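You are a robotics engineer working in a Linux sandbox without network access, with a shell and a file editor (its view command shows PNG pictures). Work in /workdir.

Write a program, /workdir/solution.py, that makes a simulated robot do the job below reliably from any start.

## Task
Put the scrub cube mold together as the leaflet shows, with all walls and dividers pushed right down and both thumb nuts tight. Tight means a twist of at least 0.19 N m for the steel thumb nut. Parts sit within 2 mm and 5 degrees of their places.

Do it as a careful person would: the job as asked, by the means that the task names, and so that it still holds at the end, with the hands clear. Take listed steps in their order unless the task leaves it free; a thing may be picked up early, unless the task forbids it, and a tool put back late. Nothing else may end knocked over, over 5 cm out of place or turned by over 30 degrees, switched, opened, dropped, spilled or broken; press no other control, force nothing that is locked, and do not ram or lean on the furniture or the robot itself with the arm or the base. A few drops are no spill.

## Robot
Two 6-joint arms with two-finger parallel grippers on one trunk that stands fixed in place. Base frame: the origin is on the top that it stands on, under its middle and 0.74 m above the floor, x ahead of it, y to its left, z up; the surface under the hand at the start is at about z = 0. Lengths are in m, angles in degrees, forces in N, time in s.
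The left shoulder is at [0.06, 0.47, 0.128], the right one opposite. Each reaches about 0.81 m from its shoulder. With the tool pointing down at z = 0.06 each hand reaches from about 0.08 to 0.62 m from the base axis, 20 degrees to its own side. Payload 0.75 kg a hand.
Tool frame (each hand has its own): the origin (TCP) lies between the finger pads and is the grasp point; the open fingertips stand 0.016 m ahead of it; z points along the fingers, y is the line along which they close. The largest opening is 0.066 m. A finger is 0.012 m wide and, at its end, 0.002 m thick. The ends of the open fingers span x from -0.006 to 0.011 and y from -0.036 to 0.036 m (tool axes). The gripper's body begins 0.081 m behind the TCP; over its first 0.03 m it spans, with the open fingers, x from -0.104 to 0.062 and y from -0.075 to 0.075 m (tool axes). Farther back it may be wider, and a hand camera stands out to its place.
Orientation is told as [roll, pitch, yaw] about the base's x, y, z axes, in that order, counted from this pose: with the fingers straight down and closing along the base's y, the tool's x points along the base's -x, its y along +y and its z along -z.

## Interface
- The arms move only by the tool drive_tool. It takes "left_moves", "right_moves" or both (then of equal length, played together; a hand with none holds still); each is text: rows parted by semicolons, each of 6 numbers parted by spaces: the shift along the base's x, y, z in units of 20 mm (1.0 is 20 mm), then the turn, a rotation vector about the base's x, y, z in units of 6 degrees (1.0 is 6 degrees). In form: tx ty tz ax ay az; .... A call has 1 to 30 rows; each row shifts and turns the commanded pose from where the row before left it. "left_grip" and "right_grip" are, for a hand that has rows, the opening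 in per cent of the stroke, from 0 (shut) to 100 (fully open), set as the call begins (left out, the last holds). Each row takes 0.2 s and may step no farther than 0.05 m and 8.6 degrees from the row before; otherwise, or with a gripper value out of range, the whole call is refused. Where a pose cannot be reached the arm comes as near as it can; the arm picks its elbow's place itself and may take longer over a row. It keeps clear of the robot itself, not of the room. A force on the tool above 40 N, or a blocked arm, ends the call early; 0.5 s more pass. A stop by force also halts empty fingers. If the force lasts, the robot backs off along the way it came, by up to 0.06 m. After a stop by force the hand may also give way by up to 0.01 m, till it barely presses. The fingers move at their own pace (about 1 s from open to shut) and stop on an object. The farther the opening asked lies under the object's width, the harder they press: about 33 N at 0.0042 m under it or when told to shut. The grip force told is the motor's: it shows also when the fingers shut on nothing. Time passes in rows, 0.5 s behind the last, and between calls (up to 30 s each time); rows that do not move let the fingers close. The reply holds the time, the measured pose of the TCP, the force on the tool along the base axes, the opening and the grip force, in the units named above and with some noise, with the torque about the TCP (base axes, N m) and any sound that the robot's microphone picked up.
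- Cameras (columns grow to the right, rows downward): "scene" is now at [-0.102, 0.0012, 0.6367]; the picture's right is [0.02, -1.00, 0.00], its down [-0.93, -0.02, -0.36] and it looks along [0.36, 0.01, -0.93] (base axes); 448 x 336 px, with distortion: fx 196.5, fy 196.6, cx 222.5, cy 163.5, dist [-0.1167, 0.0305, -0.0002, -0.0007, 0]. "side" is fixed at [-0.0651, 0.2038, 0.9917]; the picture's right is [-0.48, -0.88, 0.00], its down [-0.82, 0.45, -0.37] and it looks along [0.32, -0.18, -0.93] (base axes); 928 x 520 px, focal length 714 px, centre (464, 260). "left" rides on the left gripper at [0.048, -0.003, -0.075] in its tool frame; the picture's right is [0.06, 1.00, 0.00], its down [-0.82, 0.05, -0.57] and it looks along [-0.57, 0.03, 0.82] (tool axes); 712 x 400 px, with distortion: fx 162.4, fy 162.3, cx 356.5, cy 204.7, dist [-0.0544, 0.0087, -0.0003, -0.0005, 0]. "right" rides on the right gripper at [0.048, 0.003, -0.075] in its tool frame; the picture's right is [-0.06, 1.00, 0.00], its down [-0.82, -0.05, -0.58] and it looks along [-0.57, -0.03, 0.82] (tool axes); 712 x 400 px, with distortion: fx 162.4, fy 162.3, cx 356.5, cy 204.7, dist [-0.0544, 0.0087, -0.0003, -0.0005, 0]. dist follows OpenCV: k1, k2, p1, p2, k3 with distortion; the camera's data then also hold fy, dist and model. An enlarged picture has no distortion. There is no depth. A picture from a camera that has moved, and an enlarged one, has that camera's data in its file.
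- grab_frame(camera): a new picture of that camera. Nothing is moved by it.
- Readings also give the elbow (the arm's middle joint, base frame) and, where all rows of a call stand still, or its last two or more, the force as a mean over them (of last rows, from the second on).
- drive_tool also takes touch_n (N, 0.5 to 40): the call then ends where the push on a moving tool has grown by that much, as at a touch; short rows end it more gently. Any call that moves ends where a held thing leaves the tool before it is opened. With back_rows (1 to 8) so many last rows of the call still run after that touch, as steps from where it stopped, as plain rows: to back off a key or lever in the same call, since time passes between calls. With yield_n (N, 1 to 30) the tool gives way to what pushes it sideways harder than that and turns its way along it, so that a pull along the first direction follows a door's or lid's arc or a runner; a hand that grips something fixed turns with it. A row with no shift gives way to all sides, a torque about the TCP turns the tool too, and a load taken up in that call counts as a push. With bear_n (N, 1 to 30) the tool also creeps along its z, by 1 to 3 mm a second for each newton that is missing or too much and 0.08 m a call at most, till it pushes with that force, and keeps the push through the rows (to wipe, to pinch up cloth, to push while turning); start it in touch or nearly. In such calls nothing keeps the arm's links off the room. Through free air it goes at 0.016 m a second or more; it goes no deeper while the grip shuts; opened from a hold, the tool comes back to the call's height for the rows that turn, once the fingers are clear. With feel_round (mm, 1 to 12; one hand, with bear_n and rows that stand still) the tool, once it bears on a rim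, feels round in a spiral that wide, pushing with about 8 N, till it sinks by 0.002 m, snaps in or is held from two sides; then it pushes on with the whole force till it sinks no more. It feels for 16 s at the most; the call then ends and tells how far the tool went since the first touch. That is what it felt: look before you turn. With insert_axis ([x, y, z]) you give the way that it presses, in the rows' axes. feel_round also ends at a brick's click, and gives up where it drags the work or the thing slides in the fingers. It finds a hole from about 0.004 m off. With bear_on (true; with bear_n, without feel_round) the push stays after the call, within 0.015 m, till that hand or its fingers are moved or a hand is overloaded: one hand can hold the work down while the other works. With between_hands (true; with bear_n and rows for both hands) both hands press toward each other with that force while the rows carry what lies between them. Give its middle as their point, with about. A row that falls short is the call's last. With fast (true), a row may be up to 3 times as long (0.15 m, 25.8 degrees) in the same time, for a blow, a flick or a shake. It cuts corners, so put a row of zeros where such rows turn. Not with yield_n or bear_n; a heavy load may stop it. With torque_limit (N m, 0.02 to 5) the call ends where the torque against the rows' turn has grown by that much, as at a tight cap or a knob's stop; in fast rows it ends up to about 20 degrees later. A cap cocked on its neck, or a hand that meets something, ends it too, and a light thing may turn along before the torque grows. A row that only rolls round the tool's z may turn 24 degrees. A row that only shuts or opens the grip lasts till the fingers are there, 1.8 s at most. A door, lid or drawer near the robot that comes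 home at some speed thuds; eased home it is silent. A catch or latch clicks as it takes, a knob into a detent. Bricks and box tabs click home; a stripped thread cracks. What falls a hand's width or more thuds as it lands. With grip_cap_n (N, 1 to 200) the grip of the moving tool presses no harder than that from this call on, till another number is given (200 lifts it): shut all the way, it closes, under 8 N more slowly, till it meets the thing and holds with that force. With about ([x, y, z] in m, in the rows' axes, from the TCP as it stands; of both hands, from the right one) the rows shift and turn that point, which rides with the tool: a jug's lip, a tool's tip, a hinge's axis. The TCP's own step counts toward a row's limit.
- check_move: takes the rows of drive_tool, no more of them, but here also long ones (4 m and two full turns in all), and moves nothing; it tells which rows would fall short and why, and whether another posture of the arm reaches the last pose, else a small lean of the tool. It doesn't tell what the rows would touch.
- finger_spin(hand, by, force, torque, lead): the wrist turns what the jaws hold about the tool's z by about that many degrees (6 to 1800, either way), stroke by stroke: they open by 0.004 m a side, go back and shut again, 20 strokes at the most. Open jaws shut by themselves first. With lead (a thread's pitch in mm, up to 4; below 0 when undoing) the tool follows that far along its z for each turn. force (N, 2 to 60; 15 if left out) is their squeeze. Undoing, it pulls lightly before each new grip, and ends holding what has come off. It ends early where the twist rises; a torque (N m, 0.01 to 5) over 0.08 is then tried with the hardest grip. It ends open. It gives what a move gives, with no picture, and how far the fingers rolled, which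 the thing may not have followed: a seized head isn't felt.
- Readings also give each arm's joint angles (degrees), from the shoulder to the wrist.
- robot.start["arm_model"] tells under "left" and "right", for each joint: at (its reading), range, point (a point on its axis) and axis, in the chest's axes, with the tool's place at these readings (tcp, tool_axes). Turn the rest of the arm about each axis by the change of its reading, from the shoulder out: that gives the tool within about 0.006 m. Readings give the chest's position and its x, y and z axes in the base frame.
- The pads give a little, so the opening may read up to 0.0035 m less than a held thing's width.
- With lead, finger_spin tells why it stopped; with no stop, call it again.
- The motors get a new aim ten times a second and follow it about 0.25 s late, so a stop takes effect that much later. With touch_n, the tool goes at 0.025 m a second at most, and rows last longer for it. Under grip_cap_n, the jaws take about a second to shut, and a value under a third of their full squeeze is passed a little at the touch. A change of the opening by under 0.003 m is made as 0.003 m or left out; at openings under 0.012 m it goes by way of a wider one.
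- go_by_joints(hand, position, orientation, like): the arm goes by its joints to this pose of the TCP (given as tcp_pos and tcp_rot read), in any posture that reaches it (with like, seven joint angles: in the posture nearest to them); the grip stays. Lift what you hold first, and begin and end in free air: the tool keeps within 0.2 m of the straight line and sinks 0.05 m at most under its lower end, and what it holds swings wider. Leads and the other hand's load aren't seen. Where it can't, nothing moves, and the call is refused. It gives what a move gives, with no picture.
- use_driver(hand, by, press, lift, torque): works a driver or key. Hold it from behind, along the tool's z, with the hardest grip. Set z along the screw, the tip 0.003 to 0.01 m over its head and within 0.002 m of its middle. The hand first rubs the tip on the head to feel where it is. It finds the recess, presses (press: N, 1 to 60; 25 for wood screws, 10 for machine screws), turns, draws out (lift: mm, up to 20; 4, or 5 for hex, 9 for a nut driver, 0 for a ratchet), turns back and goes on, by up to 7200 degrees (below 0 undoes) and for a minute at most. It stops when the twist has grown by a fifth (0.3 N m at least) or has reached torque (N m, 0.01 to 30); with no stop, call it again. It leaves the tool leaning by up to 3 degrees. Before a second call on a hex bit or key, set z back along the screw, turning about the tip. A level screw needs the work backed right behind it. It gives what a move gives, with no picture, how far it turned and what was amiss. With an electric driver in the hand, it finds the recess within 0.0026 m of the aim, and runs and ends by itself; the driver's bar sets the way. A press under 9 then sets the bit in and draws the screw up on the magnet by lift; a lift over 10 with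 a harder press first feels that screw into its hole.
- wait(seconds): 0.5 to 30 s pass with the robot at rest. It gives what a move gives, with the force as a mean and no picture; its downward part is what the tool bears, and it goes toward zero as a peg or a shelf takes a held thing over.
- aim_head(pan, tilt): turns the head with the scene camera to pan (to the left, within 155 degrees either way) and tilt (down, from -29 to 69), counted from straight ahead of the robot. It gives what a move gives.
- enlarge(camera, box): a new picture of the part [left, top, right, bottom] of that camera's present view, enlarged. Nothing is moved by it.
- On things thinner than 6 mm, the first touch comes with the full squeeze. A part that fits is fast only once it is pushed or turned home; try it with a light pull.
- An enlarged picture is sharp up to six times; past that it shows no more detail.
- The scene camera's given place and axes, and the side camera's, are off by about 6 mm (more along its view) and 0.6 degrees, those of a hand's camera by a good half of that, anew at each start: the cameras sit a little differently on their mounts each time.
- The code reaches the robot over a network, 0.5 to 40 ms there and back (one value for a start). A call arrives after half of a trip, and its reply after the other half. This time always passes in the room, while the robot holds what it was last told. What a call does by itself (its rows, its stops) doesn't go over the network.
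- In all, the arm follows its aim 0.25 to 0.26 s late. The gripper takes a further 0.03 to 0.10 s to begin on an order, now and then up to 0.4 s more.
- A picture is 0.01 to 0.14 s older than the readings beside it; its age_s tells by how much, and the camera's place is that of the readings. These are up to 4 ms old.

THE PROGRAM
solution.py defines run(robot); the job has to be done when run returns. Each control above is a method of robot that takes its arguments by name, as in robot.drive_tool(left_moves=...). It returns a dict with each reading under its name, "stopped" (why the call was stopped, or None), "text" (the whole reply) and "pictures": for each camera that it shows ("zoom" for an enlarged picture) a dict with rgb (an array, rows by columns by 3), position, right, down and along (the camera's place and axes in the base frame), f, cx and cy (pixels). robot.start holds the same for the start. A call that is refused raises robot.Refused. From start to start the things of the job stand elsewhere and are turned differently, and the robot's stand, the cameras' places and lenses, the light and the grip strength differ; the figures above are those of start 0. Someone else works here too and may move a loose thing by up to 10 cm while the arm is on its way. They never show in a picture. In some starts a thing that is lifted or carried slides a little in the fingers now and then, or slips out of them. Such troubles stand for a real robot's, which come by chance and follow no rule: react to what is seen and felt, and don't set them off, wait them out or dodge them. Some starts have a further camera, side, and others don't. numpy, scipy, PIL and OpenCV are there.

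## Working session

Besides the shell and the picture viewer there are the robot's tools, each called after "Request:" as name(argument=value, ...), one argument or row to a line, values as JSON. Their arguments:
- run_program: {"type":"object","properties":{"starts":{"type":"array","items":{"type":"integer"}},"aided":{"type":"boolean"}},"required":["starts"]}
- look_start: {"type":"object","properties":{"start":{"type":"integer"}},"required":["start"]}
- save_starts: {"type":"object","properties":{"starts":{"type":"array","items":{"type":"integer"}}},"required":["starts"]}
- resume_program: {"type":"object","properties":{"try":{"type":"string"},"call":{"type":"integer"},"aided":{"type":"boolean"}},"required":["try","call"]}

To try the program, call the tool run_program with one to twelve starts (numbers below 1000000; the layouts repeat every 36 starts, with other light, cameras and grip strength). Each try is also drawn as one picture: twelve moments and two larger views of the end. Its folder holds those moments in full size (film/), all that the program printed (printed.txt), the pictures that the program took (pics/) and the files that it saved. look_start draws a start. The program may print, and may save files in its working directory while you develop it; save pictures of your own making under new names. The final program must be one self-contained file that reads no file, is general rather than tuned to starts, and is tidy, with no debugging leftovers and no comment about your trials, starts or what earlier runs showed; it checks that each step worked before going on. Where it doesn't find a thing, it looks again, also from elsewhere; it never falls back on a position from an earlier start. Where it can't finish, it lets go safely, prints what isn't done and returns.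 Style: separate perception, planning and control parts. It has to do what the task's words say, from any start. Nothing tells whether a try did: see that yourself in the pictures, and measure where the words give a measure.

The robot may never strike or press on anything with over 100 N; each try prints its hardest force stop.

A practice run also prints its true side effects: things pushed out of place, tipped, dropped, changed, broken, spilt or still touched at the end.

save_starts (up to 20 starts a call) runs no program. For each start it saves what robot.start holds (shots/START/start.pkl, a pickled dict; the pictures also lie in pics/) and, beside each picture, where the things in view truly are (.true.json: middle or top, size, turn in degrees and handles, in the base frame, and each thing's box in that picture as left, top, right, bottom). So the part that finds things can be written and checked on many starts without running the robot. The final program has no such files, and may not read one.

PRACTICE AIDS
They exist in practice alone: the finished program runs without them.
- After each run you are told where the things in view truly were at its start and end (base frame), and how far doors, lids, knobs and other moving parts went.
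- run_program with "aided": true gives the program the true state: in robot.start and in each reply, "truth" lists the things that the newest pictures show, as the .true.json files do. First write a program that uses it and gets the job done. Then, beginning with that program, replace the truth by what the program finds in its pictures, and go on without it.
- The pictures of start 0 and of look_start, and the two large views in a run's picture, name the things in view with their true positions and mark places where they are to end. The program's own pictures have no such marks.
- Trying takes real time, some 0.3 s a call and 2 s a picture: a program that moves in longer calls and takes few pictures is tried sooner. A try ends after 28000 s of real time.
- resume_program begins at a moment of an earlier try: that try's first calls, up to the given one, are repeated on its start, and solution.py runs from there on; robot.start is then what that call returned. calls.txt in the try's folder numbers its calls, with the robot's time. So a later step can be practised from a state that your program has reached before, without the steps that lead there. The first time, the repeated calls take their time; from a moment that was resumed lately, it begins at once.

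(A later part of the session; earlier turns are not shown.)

```bash
cd /workdir; ls; wc -l src/*; cat dev/mk.sh; cat src/10_geometry.py src/20_shapes.py
```

```text
__pycache__
dev
old
pics
runs
shots
solution.py
src
start0
   94 src/10_geometry.py
  237 src/20_shapes.py
   43 src/25_paint.py
  279 src/30_edges.py
  216 src/40_survey.py
  122 src/42_sight.py
  213 src/45_plan.py
  262 src/50_arm.py
  298 src/70_skills.py
  162 src/90_main.py
 1926 total
#!/bin/bash
# usage: mk.sh [dev files...]  -> solution.py
cd /workdir; cat src/[1-9]*.py > solution.py
for f in "$@"; do echo >> solution.py; cat dev/$f >> solution.py; done
python3 -m py_compile solution.py && wc -l solution.py
import contextlib
import copy
import itertools

import cv2
import numpy as np
from scipy.spatial import ConvexHull
from scipy.spatial.transform import Rotation

MM = 1e-3
DEG = np.pi / 180
X, Y, Z = np.eye(3)


# ======================================================================
# Geometry: poses are 4 x 4 matrices, small motions are [shift, turn]
# ======================================================================

def turn(vector):
    return Rotation.from_rotvec(vector).as_matrix()


def turn_vector(rotation):
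    return Rotation.from_matrix(rotation).as_rotvec()


def pose(position=(0, 0, 0), rotation=np.eye(3)):
    result = np.eye(4)
    result[:3, :3], result[:3, 3] = rotation, position
    return result


def flat_pose(x, y, z, yaw=0.0):
    return pose((x, y, z), turn(Z * yaw))


def inverse(frame):
    return pose(-frame[:3, :3].T @ frame[:3, 3], frame[:3, :3].T)


def apply(frame, points):
    return np.asarray(points) @ frame[:3, :3].T + frame[:3, 3]


def shifted(frame, shift):
    return pose(frame[:3, 3] + shift, frame[:3, :3])


def motion(step, pivot):
    """The rigid motion that turns by step[3:] about pivot and shifts by step[:3]."""
    rotation = turn(step[3:])
    return pose(pivot - rotation @ pivot + step[:3], rotation)


def stepped(frame, step):
    return pose(frame[:3, 3] + step[:3], turn(step[3:]) @ frame[:3, :3])


def step_between(start, goal):
    return np.r_[goal[:3, 3] - start[:3, 3], turn_vector(goal[:3, :3] @ start[:3, :3].T)]


def norm(vector):
    return float(np.linalg.norm(vector))


def unit(vectors):
    return vectors / np.maximum(np.linalg.norm(vectors, axis=-1, keepdims=True), 1e-12)


def heading(vector):
    return float(np.arctan2(vector[1], vector[0]))


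def wrap(angle):
    return (angle + np.pi) % (2 * np.pi) - np.pi


def spread(shift_mm, turn_deg, axes=np.eye(3)):
    """Square root of the covariance of a small motion, from deviations along the given axes."""
    result = np.zeros((6, 6))
    result[:3, :3] = axes * (np.ones(3) * shift_mm * MM)
    result[3:, 3:] = axes * (np.ones(3) * turn_deg * DEG)
    return result


DOWNWARD = np.diag([-1.0, 1.0, -1.0])


def downward(position, yaw):
    """A hand with its fingers straight down; its camera is on the side opposite to yaw."""
    return pose(position, turn(Z * yaw) @ DOWNWARD)


# ======================================================================
# The kit: shapes in their own frames (x along, y across, z up)
# ======================================================================

class Shape:
    """Edges to match in pictures and convex solids that hide things. Built in mm, kept in m."""

    def __init__(self, name, size):
        self.name = name
        self.size = np.array(size, float) * MM
        self.thin = size[1] < 5
        self.edges = np.zeros((0, 4, 3))      # two ends, then the normals of the two faces
        self.paints = []
        self.rods = []                        # upright cylinders: centre, radius, low, high, paint
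        self.solids = []                      # half spaces [normal, offset]
        self.hulls = []

    def add_edge(self, a, b, normal_a, normal_b, paint):
        edge = [np.multiply(a, MM), np.multiply(b, MM), normal_a, normal_b]
        self.edges = np.concatenate([self.edges, [edge]])
        self.paints.append(paint)

    def add_solid(self, corners):
        corners = np.array(corners, float) * MM
        self.solids.append(np.unique(ConvexHull(corners).equations.round(7), axis=0))
        self.hulls.append(corners)

    def add_box(self, xs, ys, zs):
        self.add_solid(list(itertools.product(xs, ys, zs)))

    def add_prism(self, outline, low, high, paint, axes=np.eye(3), ribs=True, rims=(0, 1)):
        """Edges of an anticlockwise outline drawn out along the third of the axes."""
        points = np.array(outline, float)
        along = unit(np.roll(points, -1, 0) - points)
        normals = np.c_[along[:, 1], -along[:, 0]] @ axes[:2]
        points = points @ axes[:2]
        for i, a in enumerate(points):
            b = points[(i + 1) % len(points)]
            for rim in rims:
                lift = axes[2] * (low, high)[rim]
                self.add_edge(a + lift, b + lift, normals[i], axes[2] * (2 * rim - 1), paint)
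            if ribs:
                self.add_edge(a + axes[2] * low, a + axes[2] * high, normals[i - 1], normals[i], paint)

    def add_rod(self, x, y, radius, low, high, paint):
        self.rods.append((np.array([x, y, 0]) * MM, radius * MM, low * MM, high * MM, paint))
        self.add_solid([(*p, z) for p in circle(x, y, radius - 0.2, 10) for z in (low, high)])

    def add_hole(self, x, y, radius, z):
        self.add_prism(circle(x, y, radius, 12), z, z, "hole", ribs=False, rims=(1,))
        self.edges[-12:, 2] = -Z


def circle(x, y, radius, count):
    """A polygon whose sides touch the circle at their middles."""
    angles = np.arange(count) * 2 * np.pi / count
    return [x, y] + radius / np.cos(np.pi / count) * np.c_[np.cos(angles), np.sin(angles)]


def rectangle(length, width):
    return np.array([(-1, -1), (1, -1), (1, 1), (-1, 1)]) * [length / 2, width / 2]


def wall_shape(name, size, grooves, paint):
    """A wall whose grooves (middle, width, depth) open toward -y."""
    shape = Shape(name, size)
    x, y, z = np.array(size) / 2
    outline, ends = [(-x, -y)], [-x]
    for middle, width, depth in grooves:
        a, b = middle - width / 2, middle + width / 2
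        outline += [(a, -y), (a, depth - y), (b, depth - y), (b, -y)]
        ends += [a, b]
    shape.add_prism(outline + [(x, -y), (x, y), (-x, y)], -z, z, paint)
    shape.add_box((-x, x), (grooves[0][2] - y, y), (-z, z))
    for span in np.reshape(ends + [x], (-1, 2)):
        shape.add_box(span, (-y, y), (-z, z))
    return shape


def divider_shape(name, length, slots, slots_up, paint):
    shape = Shape(name, (length, 3, 44))
    x, z, side = length / 2, 22, 1 if slots_up else -1
    notches, ends = [], [-x]
    for middle in slots:
        a, b = middle - 1.9, middle + 1.9
        mouth, throat = side * z, side * (z - 2)
        notches += [(a - 0.8, mouth), (a, throat), (a, 0), (b, 0), (b, throat), (b + 0.8, mouth)]
        ends += [a, b]
    foot = [(-x, 1.5 - z), (1.5 - x, -z)] + ([] if slots_up else notches) + [(x - 1.5, -z), (x, 1.5 - z)]
    top = [(x, z)] + (notches[::-1] if slots_up else []) + [(-x, z)]
    shape.add_prism(foot + top, -1.5, 1.5, paint, axes=np.array([X, Z, -Y]))
    shape.add_box((-x, x), (-1.5, 1.5), (0, -side * z))
    for span in np.reshape(ends + [x], (-1, 2)):
        shape.add_box(span, (-1.5, 1.5), (-z, z))
    return shape


def long_wall_shape():
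    grooves = [(-74.5, 12.8, 5), (-35, 3.8, 5), (0, 3.8, 5), (35, 3.8, 5), (74.5, 12.8, 5)]
    shape = wall_shape("long wall", (187.8, 23.9, 39.9), grooves, "pine")
    shape.add_hole(17.5, 3, 3.5, 19.95)
    return shape


def nut_shape():
    shape = Shape("thumb nut", (26, 26, 16))
    shape.add_rod(0, 0, 12.7, -2, 7.3, "knurl")
    shape.add_rod(0, 0, 7.5, -8, -2, "knurl")
    shape.add_prism(circle(0, 0, 12.35, 32), 8, 8, "steel", ribs=False, rims=(1,))
    shape.add_hole(0, 0, 3, 8)
    return shape


def base_shape():
    """The mold base; its origin is the middle of its foot."""
    shape = Shape("mold base", (200, 160, 68))
    shape.add_prism(rectangle(199.8, 159.8), 2.3, 15.05, "slate")
    shape.add_box((-99.9, 99.9), (-79.9, 79.9), (2.3, 15))
    shape.add_prism(rectangle(176.3, 101.55), 15.5, 19.5, "liner", ribs=False, rims=(1,))
    shape.add_box((-88, 88), (-50.7, 50.7), (14, 19.3))
    for side in (1, -1):
        shape.add_rod(17.5 * side, 66 * side, 3, 15.5, 66.5, "stud")
    return shape


def board_shape():
    """The parts board; its origin is the middle of its top."""
    shape = Shape("parts board", (680, 270, 9))
    shape.add_prism(rectangle(679.4, 269.4), -9, -0.3, "maple", ribs=False, rims=(1,))
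    shape.add_box((-339.7, 339.7), (-134.7, 134.7), (-9, -1.5))
    return shape


def finger_shape(opening):
    """The outline of both fingertips as the hand's camera sees it, in the tool's frame."""
    shape = Shape("fingers", (0, 0, 0))
    for side in (1, -1):
        outline = np.array([(13.1, 8.4, -4.5), (9.5, 0.3, 14), (9, 0, 16.5), (-1.9, 0, 16.5), (-12.1, 2.8, -13.5)])
        outline[:, 1] = side * (outline[:, 1] + opening / MM / 2)
        shape.add_edge(outline[0], outline[1], X - Z, X + 2 * Z, "finger")
        for a, b in zip(outline[2:], outline[3:]):
            shape.add_edge(a, b, -side * Y, Z - X, "finger")
    return shape


def hand_shape(opening):
    """What the gripper hides, in the tool's frame."""
    shape, half = Shape("hand", (0, 0, 0)), opening / MM / 2
    for side in (1, -1):
        tip = itertools.product((-3, 10), side * (half + np.array([-0.7, 2.5])), [17.5])
        knuckle = itertools.product((-23, 23), side * (half + np.array([3.5, 26])), [-42])
        shape.add_solid([*tip, *knuckle])
        shape.add_box((-34, 30), (side * (half + 3.5), side * (half + 32)), (-81, -38))
    shape.add_box((-104, 40), (-75, 75), (-140, -77))
    return shape


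LONG_WALL = long_wall_shape()
SHORT_WALL = wall_shape("short wall", (111, 11.8, 35.9), [(-17.5, 3.9, 3.9), (17.5, 3.9, 3.9)], "walnut")
LONG_DIVIDER = divider_shape("long divider", 144, (-35, 0, 35), True, "teal")
SHORT_DIVIDER = divider_shape("short divider", 111, (-17.5, 17.5), False, "pink")
NUT = nut_shape()
BASE = base_shape()
BOARD = board_shape()
PAD = np.array([3.5, 0, 13.5]) * MM      # where the fingertips pinch, in the tool's frame


def mistakable_turns(part):
    """No turn, and the half turns that keep a part's outline but not its grooves, slots or hole."""
    lying = abs(part.pose[2, 2]) < 0.95
    axes = {LONG_WALL: [Z, X, Y], SHORT_WALL: [Z], NUT: []}.get(part.shape, [X] if lying else [])
    return [pose(rotation=turn(np.pi * axis)) for axis in (0 * Z, *axes)]


class Body:
    """A shape at a pose in the room."""

    def __init__(self, shape, at):
        self.shape, self.pose = shape, at

    @property
    def centre(self):
        return self.pose[:3, 3]

    def corners(self):
        return apply(self.pose, np.concatenate(self.shape.hulls))

    def covers(self, points, margin=0.0):
        """Which points lie over or under the body."""
        return np.all(np.abs(apply(inverse(self.pose), points)[..., :2]) < self.shape.size[:2] / 2 + margin, axis=-1)

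    def depths(self, points):
        """How deep the points lie in the body; less than zero outside it."""
        local = np.c_[apply(inverse(self.pose), points), np.ones(len(points))]
        return np.max([-(local @ solid.T).max(1) for solid in self.shape.solids], axis=0)


class Kit:
    """What is known of the base, the board and the parts."""

    def __init__(self, base, board):
        self.base, self.board, self.loose = base, board, []
        self.placed = {}      # part: its seat on the base

    def mold(self):
        return [self.base, *self.placed]

    def bodies(self, but=()):
        return [body for body in self.mold() + self.loose if body not in but]

    def place(self, part, seat):
        self.loose.remove(part)
        self.placed[part] = seat

    def ground(self, points):
        """Points of the table, lifted onto the board and the mold, without those where the leaflet stands."""
        on_board = apply(inverse(self.board.pose), points)
        points = points[(on_board[:, 1] < BOARD.size[1] / 2) | (np.abs(on_board[:, 0]) > 0.2)]
        lift = BOARD.size[2] * self.board.covers(points) + (0.045 if self.placed else 0.02) * self.base.covers(points)
        return points + lift[:, None] * Z

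    def settle(self, part):
        """Takes a part that seems to stand nearly level on the board or the table to do just that."""
        foot = part.centre[2] - part.shape.size[2] / 2
        for level in (0, BOARD.size[2]):
            if part.pose[2, 2] > np.cos(3 * DEG) and abs(foot - level) < 2.5 * MM:
                set_level([part], level + part.shape.size[2] / 2, part.centre)


def set_level(bodies, height, pivot):
    """Tips and lifts the bodies together till the first stands upright with its centre at the height."""
    tip = motion(np.r_[0, 0, 0, np.cross(bodies[0].pose[:3, 2], Z)], pivot)
    tip[2, 3] += height - apply(tip, bodies[0].centre)[2]
    for body in bodies:
        body.pose = tip @ body.pose
```

```bash
cd /workdir; cat src/25_paint.py src/30_edges.py src/42_sight.py
```

```text
# ======================================================================
# Perception: colours
# ======================================================================

PAINTS = {      # ranges of redness, blueness and brightness
    "pine": ((0.0, 0.42), (-0.55, -0.2), (50, 235)),
    "walnut": ((0.12, 0.45), (-0.42, -0.04), (25, 160)),
    "teal": ((-1.0, -0.12), (-0.18, 0.08), (30, 235)),
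    "pink": ((0.03, 0.8), (-0.1, 0.1), (45, 250)),
    "steel": ((-0.05, 0.12), (-0.12, 0.05), (80, 255)),
    "knurl": ((-0.05, 0.22), (-0.3, 0.05), (40, 255)),
    "stud": ((-0.05, 0.22), (-0.3, 0.05), (25, 255)),
    "hole": ((-0.1, 0.5), (-0.6, 0.1), (0, 150)),
    "slate": ((-0.05, 0.2), (-0.23, 0.08), (15, 150)),
    "liner": ((-0.05, 0.22), (-0.22, 0.05), (60, 255)),
    "maple": ((-0.02, 0.18), (-0.28, -0.02), (110, 255)),
    "finger": ((-0.15, 0.25), (-0.25, 0.15), (0, 110)),
}
PAINT_NAMES, PAINT_RANGES = list(PAINTS), np.array(list(PAINTS.values()))
BALANCED_PAINTS = {      # the same for the scene camera, once the board's colour is made a light grey
    BOARD: ((-0.02, 0.04), (-0.05, 0.03), (180, 225)),
    BASE: ((-0.03, 0.06), (0.06, 0.16), (45, 125)),
    LONG_WALL: ((0.08, 0.33), (-0.32, -0.14), (65, 205)),
    SHORT_WALL: ((0.1, 0.35), (-0.2, 0.01), (35, 115)),
    NUT: ((-0.04, 0.07), (0.04, 0.14), (110, 190)),
    LONG_DIVIDER: ((-0.8, -0.25), (-0.05, 0.15), (45, 160)),
    SHORT_DIVIDER: ((0.28, 0.6), (0.04, 0.22), (65, 180)),
}


def tints(rgb):
    """Redness and blueness (log ratios to green) and brightness."""
    logs = np.log(rgb + 20)
    return np.stack([logs[..., 0] - logs[..., 1], logs[..., 2] - logs[..., 1], rgb.mean(-1)], -1)


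def likeness(rgb, ranges):
    """From 1 for colours within the ranges to 0 for those well outside."""
    seen, ranges = tints(rgb), np.array(ranges)
    outside = (seen - np.clip(seen, ranges[..., 0], ranges[..., 1])) / [0.06, 0.06, 25]
    return np.exp(-0.5 * (outside ** 2).sum(-1))


# ======================================================================
# Perception: matching the edges of known shapes in pictures
# ======================================================================

CONFIRMED = 0.68      # the share of its edges by which a thing counts as seen


class View:
    """An enlarged (pinhole) picture and the pose of its camera."""

    def __init__(self, picture, at=None):
        self.image = cv2.GaussianBlur(np.asarray(picture["rgb"], np.float32), (0, 0), 0.7)
        self.f, self.centre = picture["f"], np.array([picture["cx"], picture["cy"]])
        self.pose = camera_pose(picture) if at is None else at
        self.size = np.array(self.image.shape[1::-1])

    def project(self, points):
        local = apply(inverse(self.pose), points)
        depth = np.maximum(local[..., 2], 1e-3)
        return local[..., :2] / depth[..., None] * self.f + self.centre, depth

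    def shows(self, pixels, margin=3):
        return np.all((pixels >= margin) & (pixels <= self.size - 1 - margin), axis=-1)

    def colours(self, pixels):
        """Colours at a two-dimensional array of pixels."""
        return cv2.remap(self.image, pixels.astype(np.float32), None, cv2.INTER_LINEAR,
                         borderMode=cv2.BORDER_REPLICATE)


def camera_pose(picture):
    axes = np.array([picture["right"], picture["down"], picture["along"]], float).T
    return pose(picture["position"], turn(turn_vector(axes)))


def enlarged(robot, camera, lens, points, most=5.0):
    """A new view through the lens, enlarged to take in points given in the camera's frame."""
    size = np.array(np.shape(lens["rgb"])[1::-1])
    flat = np.clip(points[:, :2] / np.maximum(points[:, 2:], 1e-3), -1.6, 1.6)
    k1, k2 = lens.get("dist", (0, 0))[:2]
    squared = (flat ** 2).sum(1, keepdims=True)
    pixels = np.clip(flat * (1 + k1 * squared + k2 * squared ** 2) * lens["f"] + [lens["cx"], lens["cy"]], 0, size)
    half = size / 2 * np.clip(np.max((np.ptp(pixels, axis=0) + 12) / size), 1 / most, 0.8)
    centre = np.clip((pixels.min(0) + pixels.max(0)) / 2, half, size - half)
    box = [round(float(edge), 2) for edge in (*(centre - half), *(centre + half))]
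    return View(robot.enlarge(camera=camera, box=box)["pictures"]["zoom"])


def hidden(eye, points, body, margin):
    """Which points the body, grown by margin, hides from the eye."""
    to_body = inverse(body.pose)
    eye = apply(to_body, eye)
    rays = apply(to_body, points) - eye
    result = np.zeros(len(points), bool)
    for solid in body.shape.solids:
        rate = rays @ solid[:, :3].T
        rate[np.abs(rate) < 1e-12] = 1e-12
        crossing = (margin - solid[:, 3] - solid[:, :3] @ eye) / rate
        enter = np.where(rate < 0, crossing, 0).max(1)
        leave = np.where(rate > 0, crossing, 1).min(1)
        result |= enter < leave
    return result


def edges_facing(body, eye):
    """Ends, outward direction (zero on a crease) and paint of the edges turned to the eye."""
    shape, eye = body.shape, apply(inverse(body.pose), eye)
    a, b, first, second = shape.edges.transpose(1, 0, 2)
    sight = unit(eye - (a + b) / 2)
    facing_first, facing_second = (sight * first).sum(1), (sight * second).sum(1)
    outward = np.where((facing_first * facing_second < 0)[:, None], first + second, 0)
    paints = np.array([PAINT_NAMES.index(paint) for paint in shape.paints])
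    holes = paints == PAINT_NAMES.index("hole")
    outward[holes] = np.cross(unit(b - a), second)[holes]
    edges = [np.c_[a, b, outward, paints][np.maximum(facing_first * ~holes, facing_second) > 0.05]]
    for centre, radius, low, high, paint in shape.rods:
        toward = (eye - centre) * [1, 1, 0]
        for side in (1, -1) if norm(toward) > 1.5 * radius else ():
            out = turn(Z * side * np.arccos(radius / norm(toward))) @ unit(toward)
            foot = centre + out * radius
            edges.append([np.r_[foot + Z * low, foot + Z * high, out, PAINT_NAMES.index(paint)]])
    a, b, outward, paints = np.split(np.concatenate(edges), [3, 6, 9], axis=1)
    return apply(body.pose, a), apply(body.pose, b), outward @ body.pose[:3, :3].T, paints[:, 0].astype(int)


class Probes:
    """Points on the edges that a view should show, each with the edges found across it."""
    CHOICES = 5

    def __init__(self, view, bodies, others, reach):
        self.view = view
        self.place(bodies, others)
        if len(self.points):
            self.search(int(reach))
        else:
            self.offsets = self.weights = np.zeros((0, self.CHOICES))

    def along_edges(self, body, owner):
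        a, b, outward, paints = edges_facing(body, self.view.pose[:3, 3])
        fractions = np.linspace(0, 1, 33)
        pixels, depth = self.view.project(a[:, None] + fractions[:, None] * (b - a)[:, None])
        inside = self.view.shows(pixels, -60) & (depth > 0.02)
        lengths = np.linalg.norm(np.diff(pixels, axis=1), axis=2) * (inside[:, 1:] & inside[:, :-1])
        total = lengths.sum(1)
        rounded = np.isin(paints, [PAINT_NAMES.index("hole"), PAINT_NAMES.index("steel")])
        counts = np.where(rounded, total > 1, np.round(0.85 * np.sqrt(total)) * (total > 4)).astype(int)
        edge = np.repeat(np.arange(len(a)), counts)
        rank = np.arange(len(edge)) - (counts.cumsum() - counts)[edge]
        way = (total.cumsum() - total)[edge] + (rank + 0.5) * total[edge] / counts[edge]
        share = np.interp(way, np.r_[0, lengths.cumsum()], np.arange(lengths.size + 1) / 32) - edge
        points = a[edge] + share[:, None] * (b - a)[edge]
        return np.c_[points, unit(b - a)[edge], outward[edge], paints[edge], np.full(len(edge), owner)]

    def place(self, bodies, others):
        view = self.view
        rows = np.concatenate([self.along_edges(body, owner) for owner, body in enumerate(bodies)])
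        rows = rows[view.shows(view.project(rows[:, :3])[0], 4)]
        for body in list(others) + list(bodies):
            rows = rows[~hidden(view.pose[:3, 3], rows[:, :3], body, MM if body in others else -0.05 * MM)]
        self.points = rows[:, :3]
        self.paints, self.owners = rows[:, 9].astype(int), rows[:, 10].astype(int)
        self.pixels, depth = view.project(self.points)
        along = unit(view.project(self.points + rows[:, 3:6] * 1e-4)[0] - self.pixels)
        self.normals = along[:, ::-1] * [1, -1]
        slant = -((self.pixels - self.view.centre) * self.normals).sum(1) / view.f
        self.rates = np.c_[self.normals, slant] @ view.pose[:3, :3].T * (view.f / depth)[:, None]
        outward = (self.rates * rows[:, 6:9]).sum(1)
        self.on_outline = outward != 0
        self.normals[outward < 0] *= -1
        self.rates[outward < 0] *= -1

    def search(self, reach):
        steps = np.arange(-reach - 4, reach + 5)
        line = self.pixels[:, None] + steps[:, None] * self.normals[:, None]
        along = (self.normals[:, ::-1] * [1, -1])[:, None]
        colour = sum(self.view.colours(line + along * k) for k in (-2, -0.7, 0.7, 2)) / 4
        change = np.zeros(colour.shape[:2])
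        change[:, 1:-1] = np.linalg.norm(colour[:, 2:] - colour[:, :-2], axis=2)
        before, at, after = change[:, 3:-5], change[:, 4:-4], change[:, 5:-3]
        peak = (at > before) & (at >= after) & self.view.shows(line[:, 4:-4], 2)
        offsets = steps[4:-4] + 0.5 * (before - after) / np.minimum(before - 2 * at + after, -1e-6)
        sharp = at - 0.7 * np.minimum(change[:, 1:-7], change[:, 7:-1])
        strength = np.maximum(sharp, 0) / (colour[:, 4:-4].mean(2) + 60)
        weights = peak * strength ** 2 / (strength ** 2 + 0.06 ** 2)
        best = np.argsort(-weights, axis=1)[:, :2 * self.CHOICES]
        row = np.arange(len(best))[:, None]
        weights = weights[row, best] * self.paint_match(colour[row, best + 2], colour[row, best + 6])
        offsets = np.where(weights > 0, offsets[row, best], 0)
        best = np.argsort(-weights, axis=1)[:, :self.CHOICES]
        self.offsets, self.weights = offsets[row, best], weights[row, best]

    def paint_match(self, inner, outer):
        inner, outer = (likeness(colour, PAINT_RANGES[self.paints, None]) for colour in (inner, outer))
        match = np.where(self.on_outline[:, None], inner * (1 - 0.4 * outer), 0.8 * np.maximum(inner, outer))
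        return 0.1 + 0.9 * match

    def jacobian(self, pivot):
        return np.c_[self.rates, np.cross(self.points - pivot, self.rates)]


class Freedom:
    """A rigid motion about pivot, likely within root, that some views and bodies may share."""

    def __init__(self, members, pivot, root):
        self.members, self.pivot, self.root = list(members), np.array(pivot), root


def on_surface(bodies, shift_mm, turn_deg, tilt_deg=0.0):
    """The freedom to slide together on a level surface."""
    return Freedom(bodies, bodies[0].centre, spread([shift_mm, shift_mm, 0], [tilt_deg, tilt_deg, turn_deg]))


class Match:
    """One guess of how views and bodies have moved, and how well the pictures bear it out.
    The state holds six numbers for each freedom, then one for how far outlines seem swollen."""

    def __init__(self, views, bodies, others, freedoms, state, reach):
        self.bodies, self.freedoms, self.state = bodies, freedoms, state
        self.moved = {thing: copy.copy(thing) for thing in views + bodies + others}
        steps = [freedom.root @ part for freedom, part in zip(freedoms, state[:-1].reshape(-1, 6))]
        for freedom, step in zip(freedoms, steps):
            for member in freedom.members:
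                self.moved[member].pose = motion(step, freedom.pivot) @ self.moved[member].pose
        shown, hiding = ([self.moved[body] for body in group] for group in (bodies, others))
        self.found = shown[0]
        self.probes = [Probes(self.moved[view], shown, hiding, reach) for view in views]
        self.rates = np.block([[self.rate(view, probes, freedom, step) for freedom, step in zip(freedoms, steps)]
                               + [0.4 * probes.on_outline[:, None]] for view, probes in zip(views, self.probes)])
        self.offsets = np.concatenate([p.offsets for p in self.probes]) - self.rates[:, -1:] * state[-1]
        self.weights = np.concatenate([p.weights for p in self.probes])
        self.owners = np.concatenate([p.owners for p in self.probes])
        self.count = len(self.owners)
        self.agreement = self.nearness(state[None], 1.2)[0].max(1)
        self.support = self.support_of(*bodies)
        self.score = self.agreement.sum() - 0.15 * self.count - 0.5 * state @ state

    def rate(self, view, probes, freedom, step):
        sense = np.array([(body in freedom.members) - (view in freedom.members) for body in self.bodies])
        return probes.jacobian(freedom.pivot + step[:3]) @ freedom.root * sense[probes.owners, None]

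    def nearness(self, states, blur):
        misses = self.offsets - ((states - self.state) @ self.rates.T)[..., None]
        return self.weights * np.exp(-0.5 * np.minimum((misses / blur) ** 2, 40))

    def scores(self, states, blur):
        return self.nearness(states, blur).max(2).sum(1) - 0.5 * (states ** 2).sum(1)

    def improved(self, states, blurs):
        """Expectation maximisation of several states at once, on the edges found here."""
        for blur in blurs:
            shares = self.nearness(states, blur)
            shares /= shares.sum(2, keepdims=True) + 0.25
            trust, pull = shares.sum(2), (shares * self.offsets).sum(2)
            noise = max(blur, 1.4) ** 2
            normal = (self.rates.T * trust[:, None]) @ self.rates / noise + np.eye(len(self.state))
            right = pull @ self.rates / noise - self.state
            states = self.state + np.linalg.solve(normal, right[..., None])[..., 0]
        return states

    def promising(self, reach, count):
        """The few best distinct states within reach, from a broad search."""
        blur = max(1.5, reach / 8)
        states = np.random.default_rng(0).normal(size=(int(50 * reach), len(self.state))) * 1.15
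        states[0] = states[:, -1] = 0
        scores = np.concatenate([self.scores(chunk, blur) for chunk in np.array_split(states, 16)])
        states = self.improved(states[np.argsort(-scores)[:24]], np.geomspace(blur, 1.2, 7))
        scores = self.scores(states, 1.3)
        chosen = []
        for index in np.argsort(-scores):
            apart = all(np.percentile(np.abs(self.rates @ (states[index] - s)), 90) > 2 for s in chosen)
            if apart and (not chosen or scores[index] > 0.7 * scores.max()):
                chosen.append(states[index])
        return chosen[:count]

    def support_of(self, *bodies):
        """The share of these bodies' edges in view that the pictures confirm."""
        mine = np.isin(self.owners, [self.bodies.index(body) for body in bodies])
        return float(np.minimum(self.agreement[mine] / 0.35, 1).sum() / max(mine.sum(), 12))

    def covariance(self, freedom):
        information = (self.rates.T * np.minimum(2 * self.agreement, 1)) @ self.rates + np.eye(len(self.state))
        first = 6 * self.freedoms.index(freedom)
        return freedom.root @ np.linalg.inv(information)[first:first + 6, first:first + 6] @ freedom.root.T

    def adopt(self):
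        for thing, moved in self.moved.items():
            thing.pose = moved.pose


def match_edges(views, bodies, others, freedoms, guesses=3):
    """The motions within the freedoms that lay the bodies on the pictures; others only hide."""
    def at(state, reach):
        return Match(views, bodies, others, freedoms, state, reach)

    first = at(np.zeros(6 * len(freedoms) + 1), 5)
    if first.count < 8:
        return first
    reach = float(np.clip(2.8 * np.percentile(np.linalg.norm(first.rates, axis=1), 85), 6, 70))
    results = []
    for state in at(first.state, reach).promising(reach, guesses) if guesses else [first.state]:
        for near, blurs in ((8, (2.5, 1.8, 1.3, 1.0)), (5, (1.2, 0.9, 0.7, 0.7))):
            state = at(state, near).improved(state[None], blurs)[0]
        results.append(at(state, 5))
    return max(results, key=lambda result: result.score)


def first_confirmed(matches, good=0.8):
    """Adopts the first good match, or else the best one if it is confirmed."""
    best = None
    for match in matches:
        if best is None or match.support > best.support + 0.02:
            best = match
        if best.support > good:
            break
    if best.support > CONFIRMED:
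        best.adopt()
    return best.support > CONFIRMED


# ======================================================================
# Perception: close looks with the hands' cameras
# ======================================================================

def wide_view(arm):
    return arm.picture(apply(arm.hand, [(0.085, 0, 0.04), (-0.1, 0, 0)]))


def measure_fingers(arm):
    """Corrects the camera's place on the hand by where it sees the fingertips."""
    shape = finger_shape(arm.opening)
    view = arm.picture(apply(arm.hand, shape.edges[:, 0]), 3)
    fingers = Body(shape, arm.hand)
    loose = Freedom([fingers], fingers.centre, spread([2.5, 2.5, 4], 0.3, view.pose[:3, :3]))
    match = match_edges([view], [fingers], [], [loose])
    if match.support > CONFIRMED:
        arm.mount = inverse(match.moved[fingers].pose) @ view.pose
    return match.support > CONFIRMED


def measure_hand(arm, kit):
    """Tells the arm's calibration where the hand is against the base and the board."""
    view, hand = wide_view(arm), arm.body()
    hand_loose = Freedom([view, hand], hand.centre, arm.calibration.doubt(arm.joints))
    match = match_edges([view], [kit.base, kit.board], kit.loose + [hand],
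                        [hand_loose, on_surface([kit.board], 0.3, 0.05)])
    if match.support > CONFIRMED:
        match.adopt()
        arm.calibration.learn(arm.joints, hand.pose, match.covariance(hand_loose))
    return match.support > CONFIRMED


def squared(hold):
    """The hold nearest to this one in which the part lies flat between the pads."""
    across = hold[:3, np.argmax(np.abs(hold[1, :3]))]
    hold = motion(np.r_[0, 0, 0, np.cross(across * np.sign(across[1]), Y)], PAD) @ hold
    return shifted(hold, -Y * hold[1, 3])


def side_views(watchers, hands, kit, part):
    """Other cameras' views of a part over the mold, as far as the mold confirms where those cameras are."""
    def confirmed(view):
        return first_confirmed(match_edges([view], kit.mold(), kit.loose + hands,
                                           [Freedom([view], kit.base.centre, spread(shift, 0.4))]) for shift in (3, 8))

    views = [watcher.picture(np.concatenate([kit.base.corners(), part.corners()]), 6) for watcher in watchers]
    return list(filter(confirmed, views))


def measure_hold(arm, kit, views):
    """Measures how the part sits in the fingers; it may have slid or swivelled."""
    hand, part = arm.body(), arm.part
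    pad, axes = apply(hand.pose, PAD), hand.pose[:3, :3]

    def fit(doubt_mm, sunk_mm=0, swivel_deg=0):
        slip = motion(np.r_[-Z * sunk_mm * MM, axes[:, 1] * swivel_deg * DEG], pad)
        part.pose = slip @ hand.pose @ arm.steady_hold
        root = spread([doubt_mm, 0.5, doubt_mm], [0.7, 1.3 * doubt_mm, 0.6], axes)
        return match_edges(views, [part], [hand, *kit.placed], [Freedom([part], pad, root)])

    best = fit(0.7)
    for sunk, swivel in ((0, 0), (7, 0), (14, 0), (0, 12), (0, -12), (0, 26), (0, -26)):
        if best.support < (0.82 if swivel else 0.9 if sunk else 0.96):
            slid = fit(3.5, sunk, swivel)
            best = slid if slid.support > best.support + 0.04 else best
    if best.support > CONFIRMED:
        arm.hold = inverse(hand.pose) @ best.found.pose
        change = step_between(arm.steady_hold, squared(arm.hold))
        if norm(change[:3]) > 1.2 * MM or norm(change[3:]) > 1.2 * DEG:
            arm.steady_hold = squared(arm.hold)
    arm.load()
    return best.support > CONFIRMED


def measure_mold(arm, kit, view):
    """Measures the mold, with all that sits in it, against the hand."""
    hand, mold = arm.body(), kit.mold()
    others = kit.loose + [hand]
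    set_level(mold, kit.board.centre[2], hand.centre)
    return first_confirmed(
        match_edges([view], mold, others, [Freedom(mold, hand.centre, spread([shift, shift, 0.9], [0.3, 0.3, angle]))])
        for shift, angle in ((1, 0.4), (4, 3)))


def measure_play(arm, kit, view):
    """Measures where each placed part sits within its play."""
    for part, place in kit.placed.items():
        part.pose = kit.base.pose @ place
    mold = kit.mold()
    freedoms = [on_surface([part], 0.35, 0.12, 0.1) for part in kit.placed]
    freedoms.append(Freedom(mold, arm.hand[:3, 3], spread(0.5, 0.2)))
    match = match_edges([view], mold, kit.loose + [arm.body()], freedoms, guesses=0)
    match.adopt()
    return match


def close_view(arm, part, margin):
    return arm.picture(np.concatenate([part.corners() + side * margin for side in (X, -X, Y, -Y)]), 4)


def match_part(views, part, others, shift_mm, turn_deg):
    """shift_mm and turn_deg are the doubts along the part's own axes."""
    root = spread(shift_mm, turn_deg, part.pose[:3, :3])
    return match_edges(views, [part], others, [Freedom([part], part.centre, root)])


def measure_part(views, part, others, shift_mm, turn_deg):
    return first_confirmed(match_part(views, part, others, np.multiply(shift_mm, scale), np.multiply(turn_deg, scale))
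                           for scale in (1, 2))


def is_other_way_round(views, part, others):
    """Whether a half turn of the part fits the views clearly better; if so, its pose is put right."""
    turned = [Body(part.shape, part.pose @ flip) for flip in mistakable_turns(part)]
    matches = [match_part(views, body, others, 2.5, 2) for body in turned]
    best = max(matches, key=lambda match: match.support)
    if best.support < max(matches[0].support + 0.06, CONFIRMED):
        return False
    part.pose = best.found.pose
    return True
```

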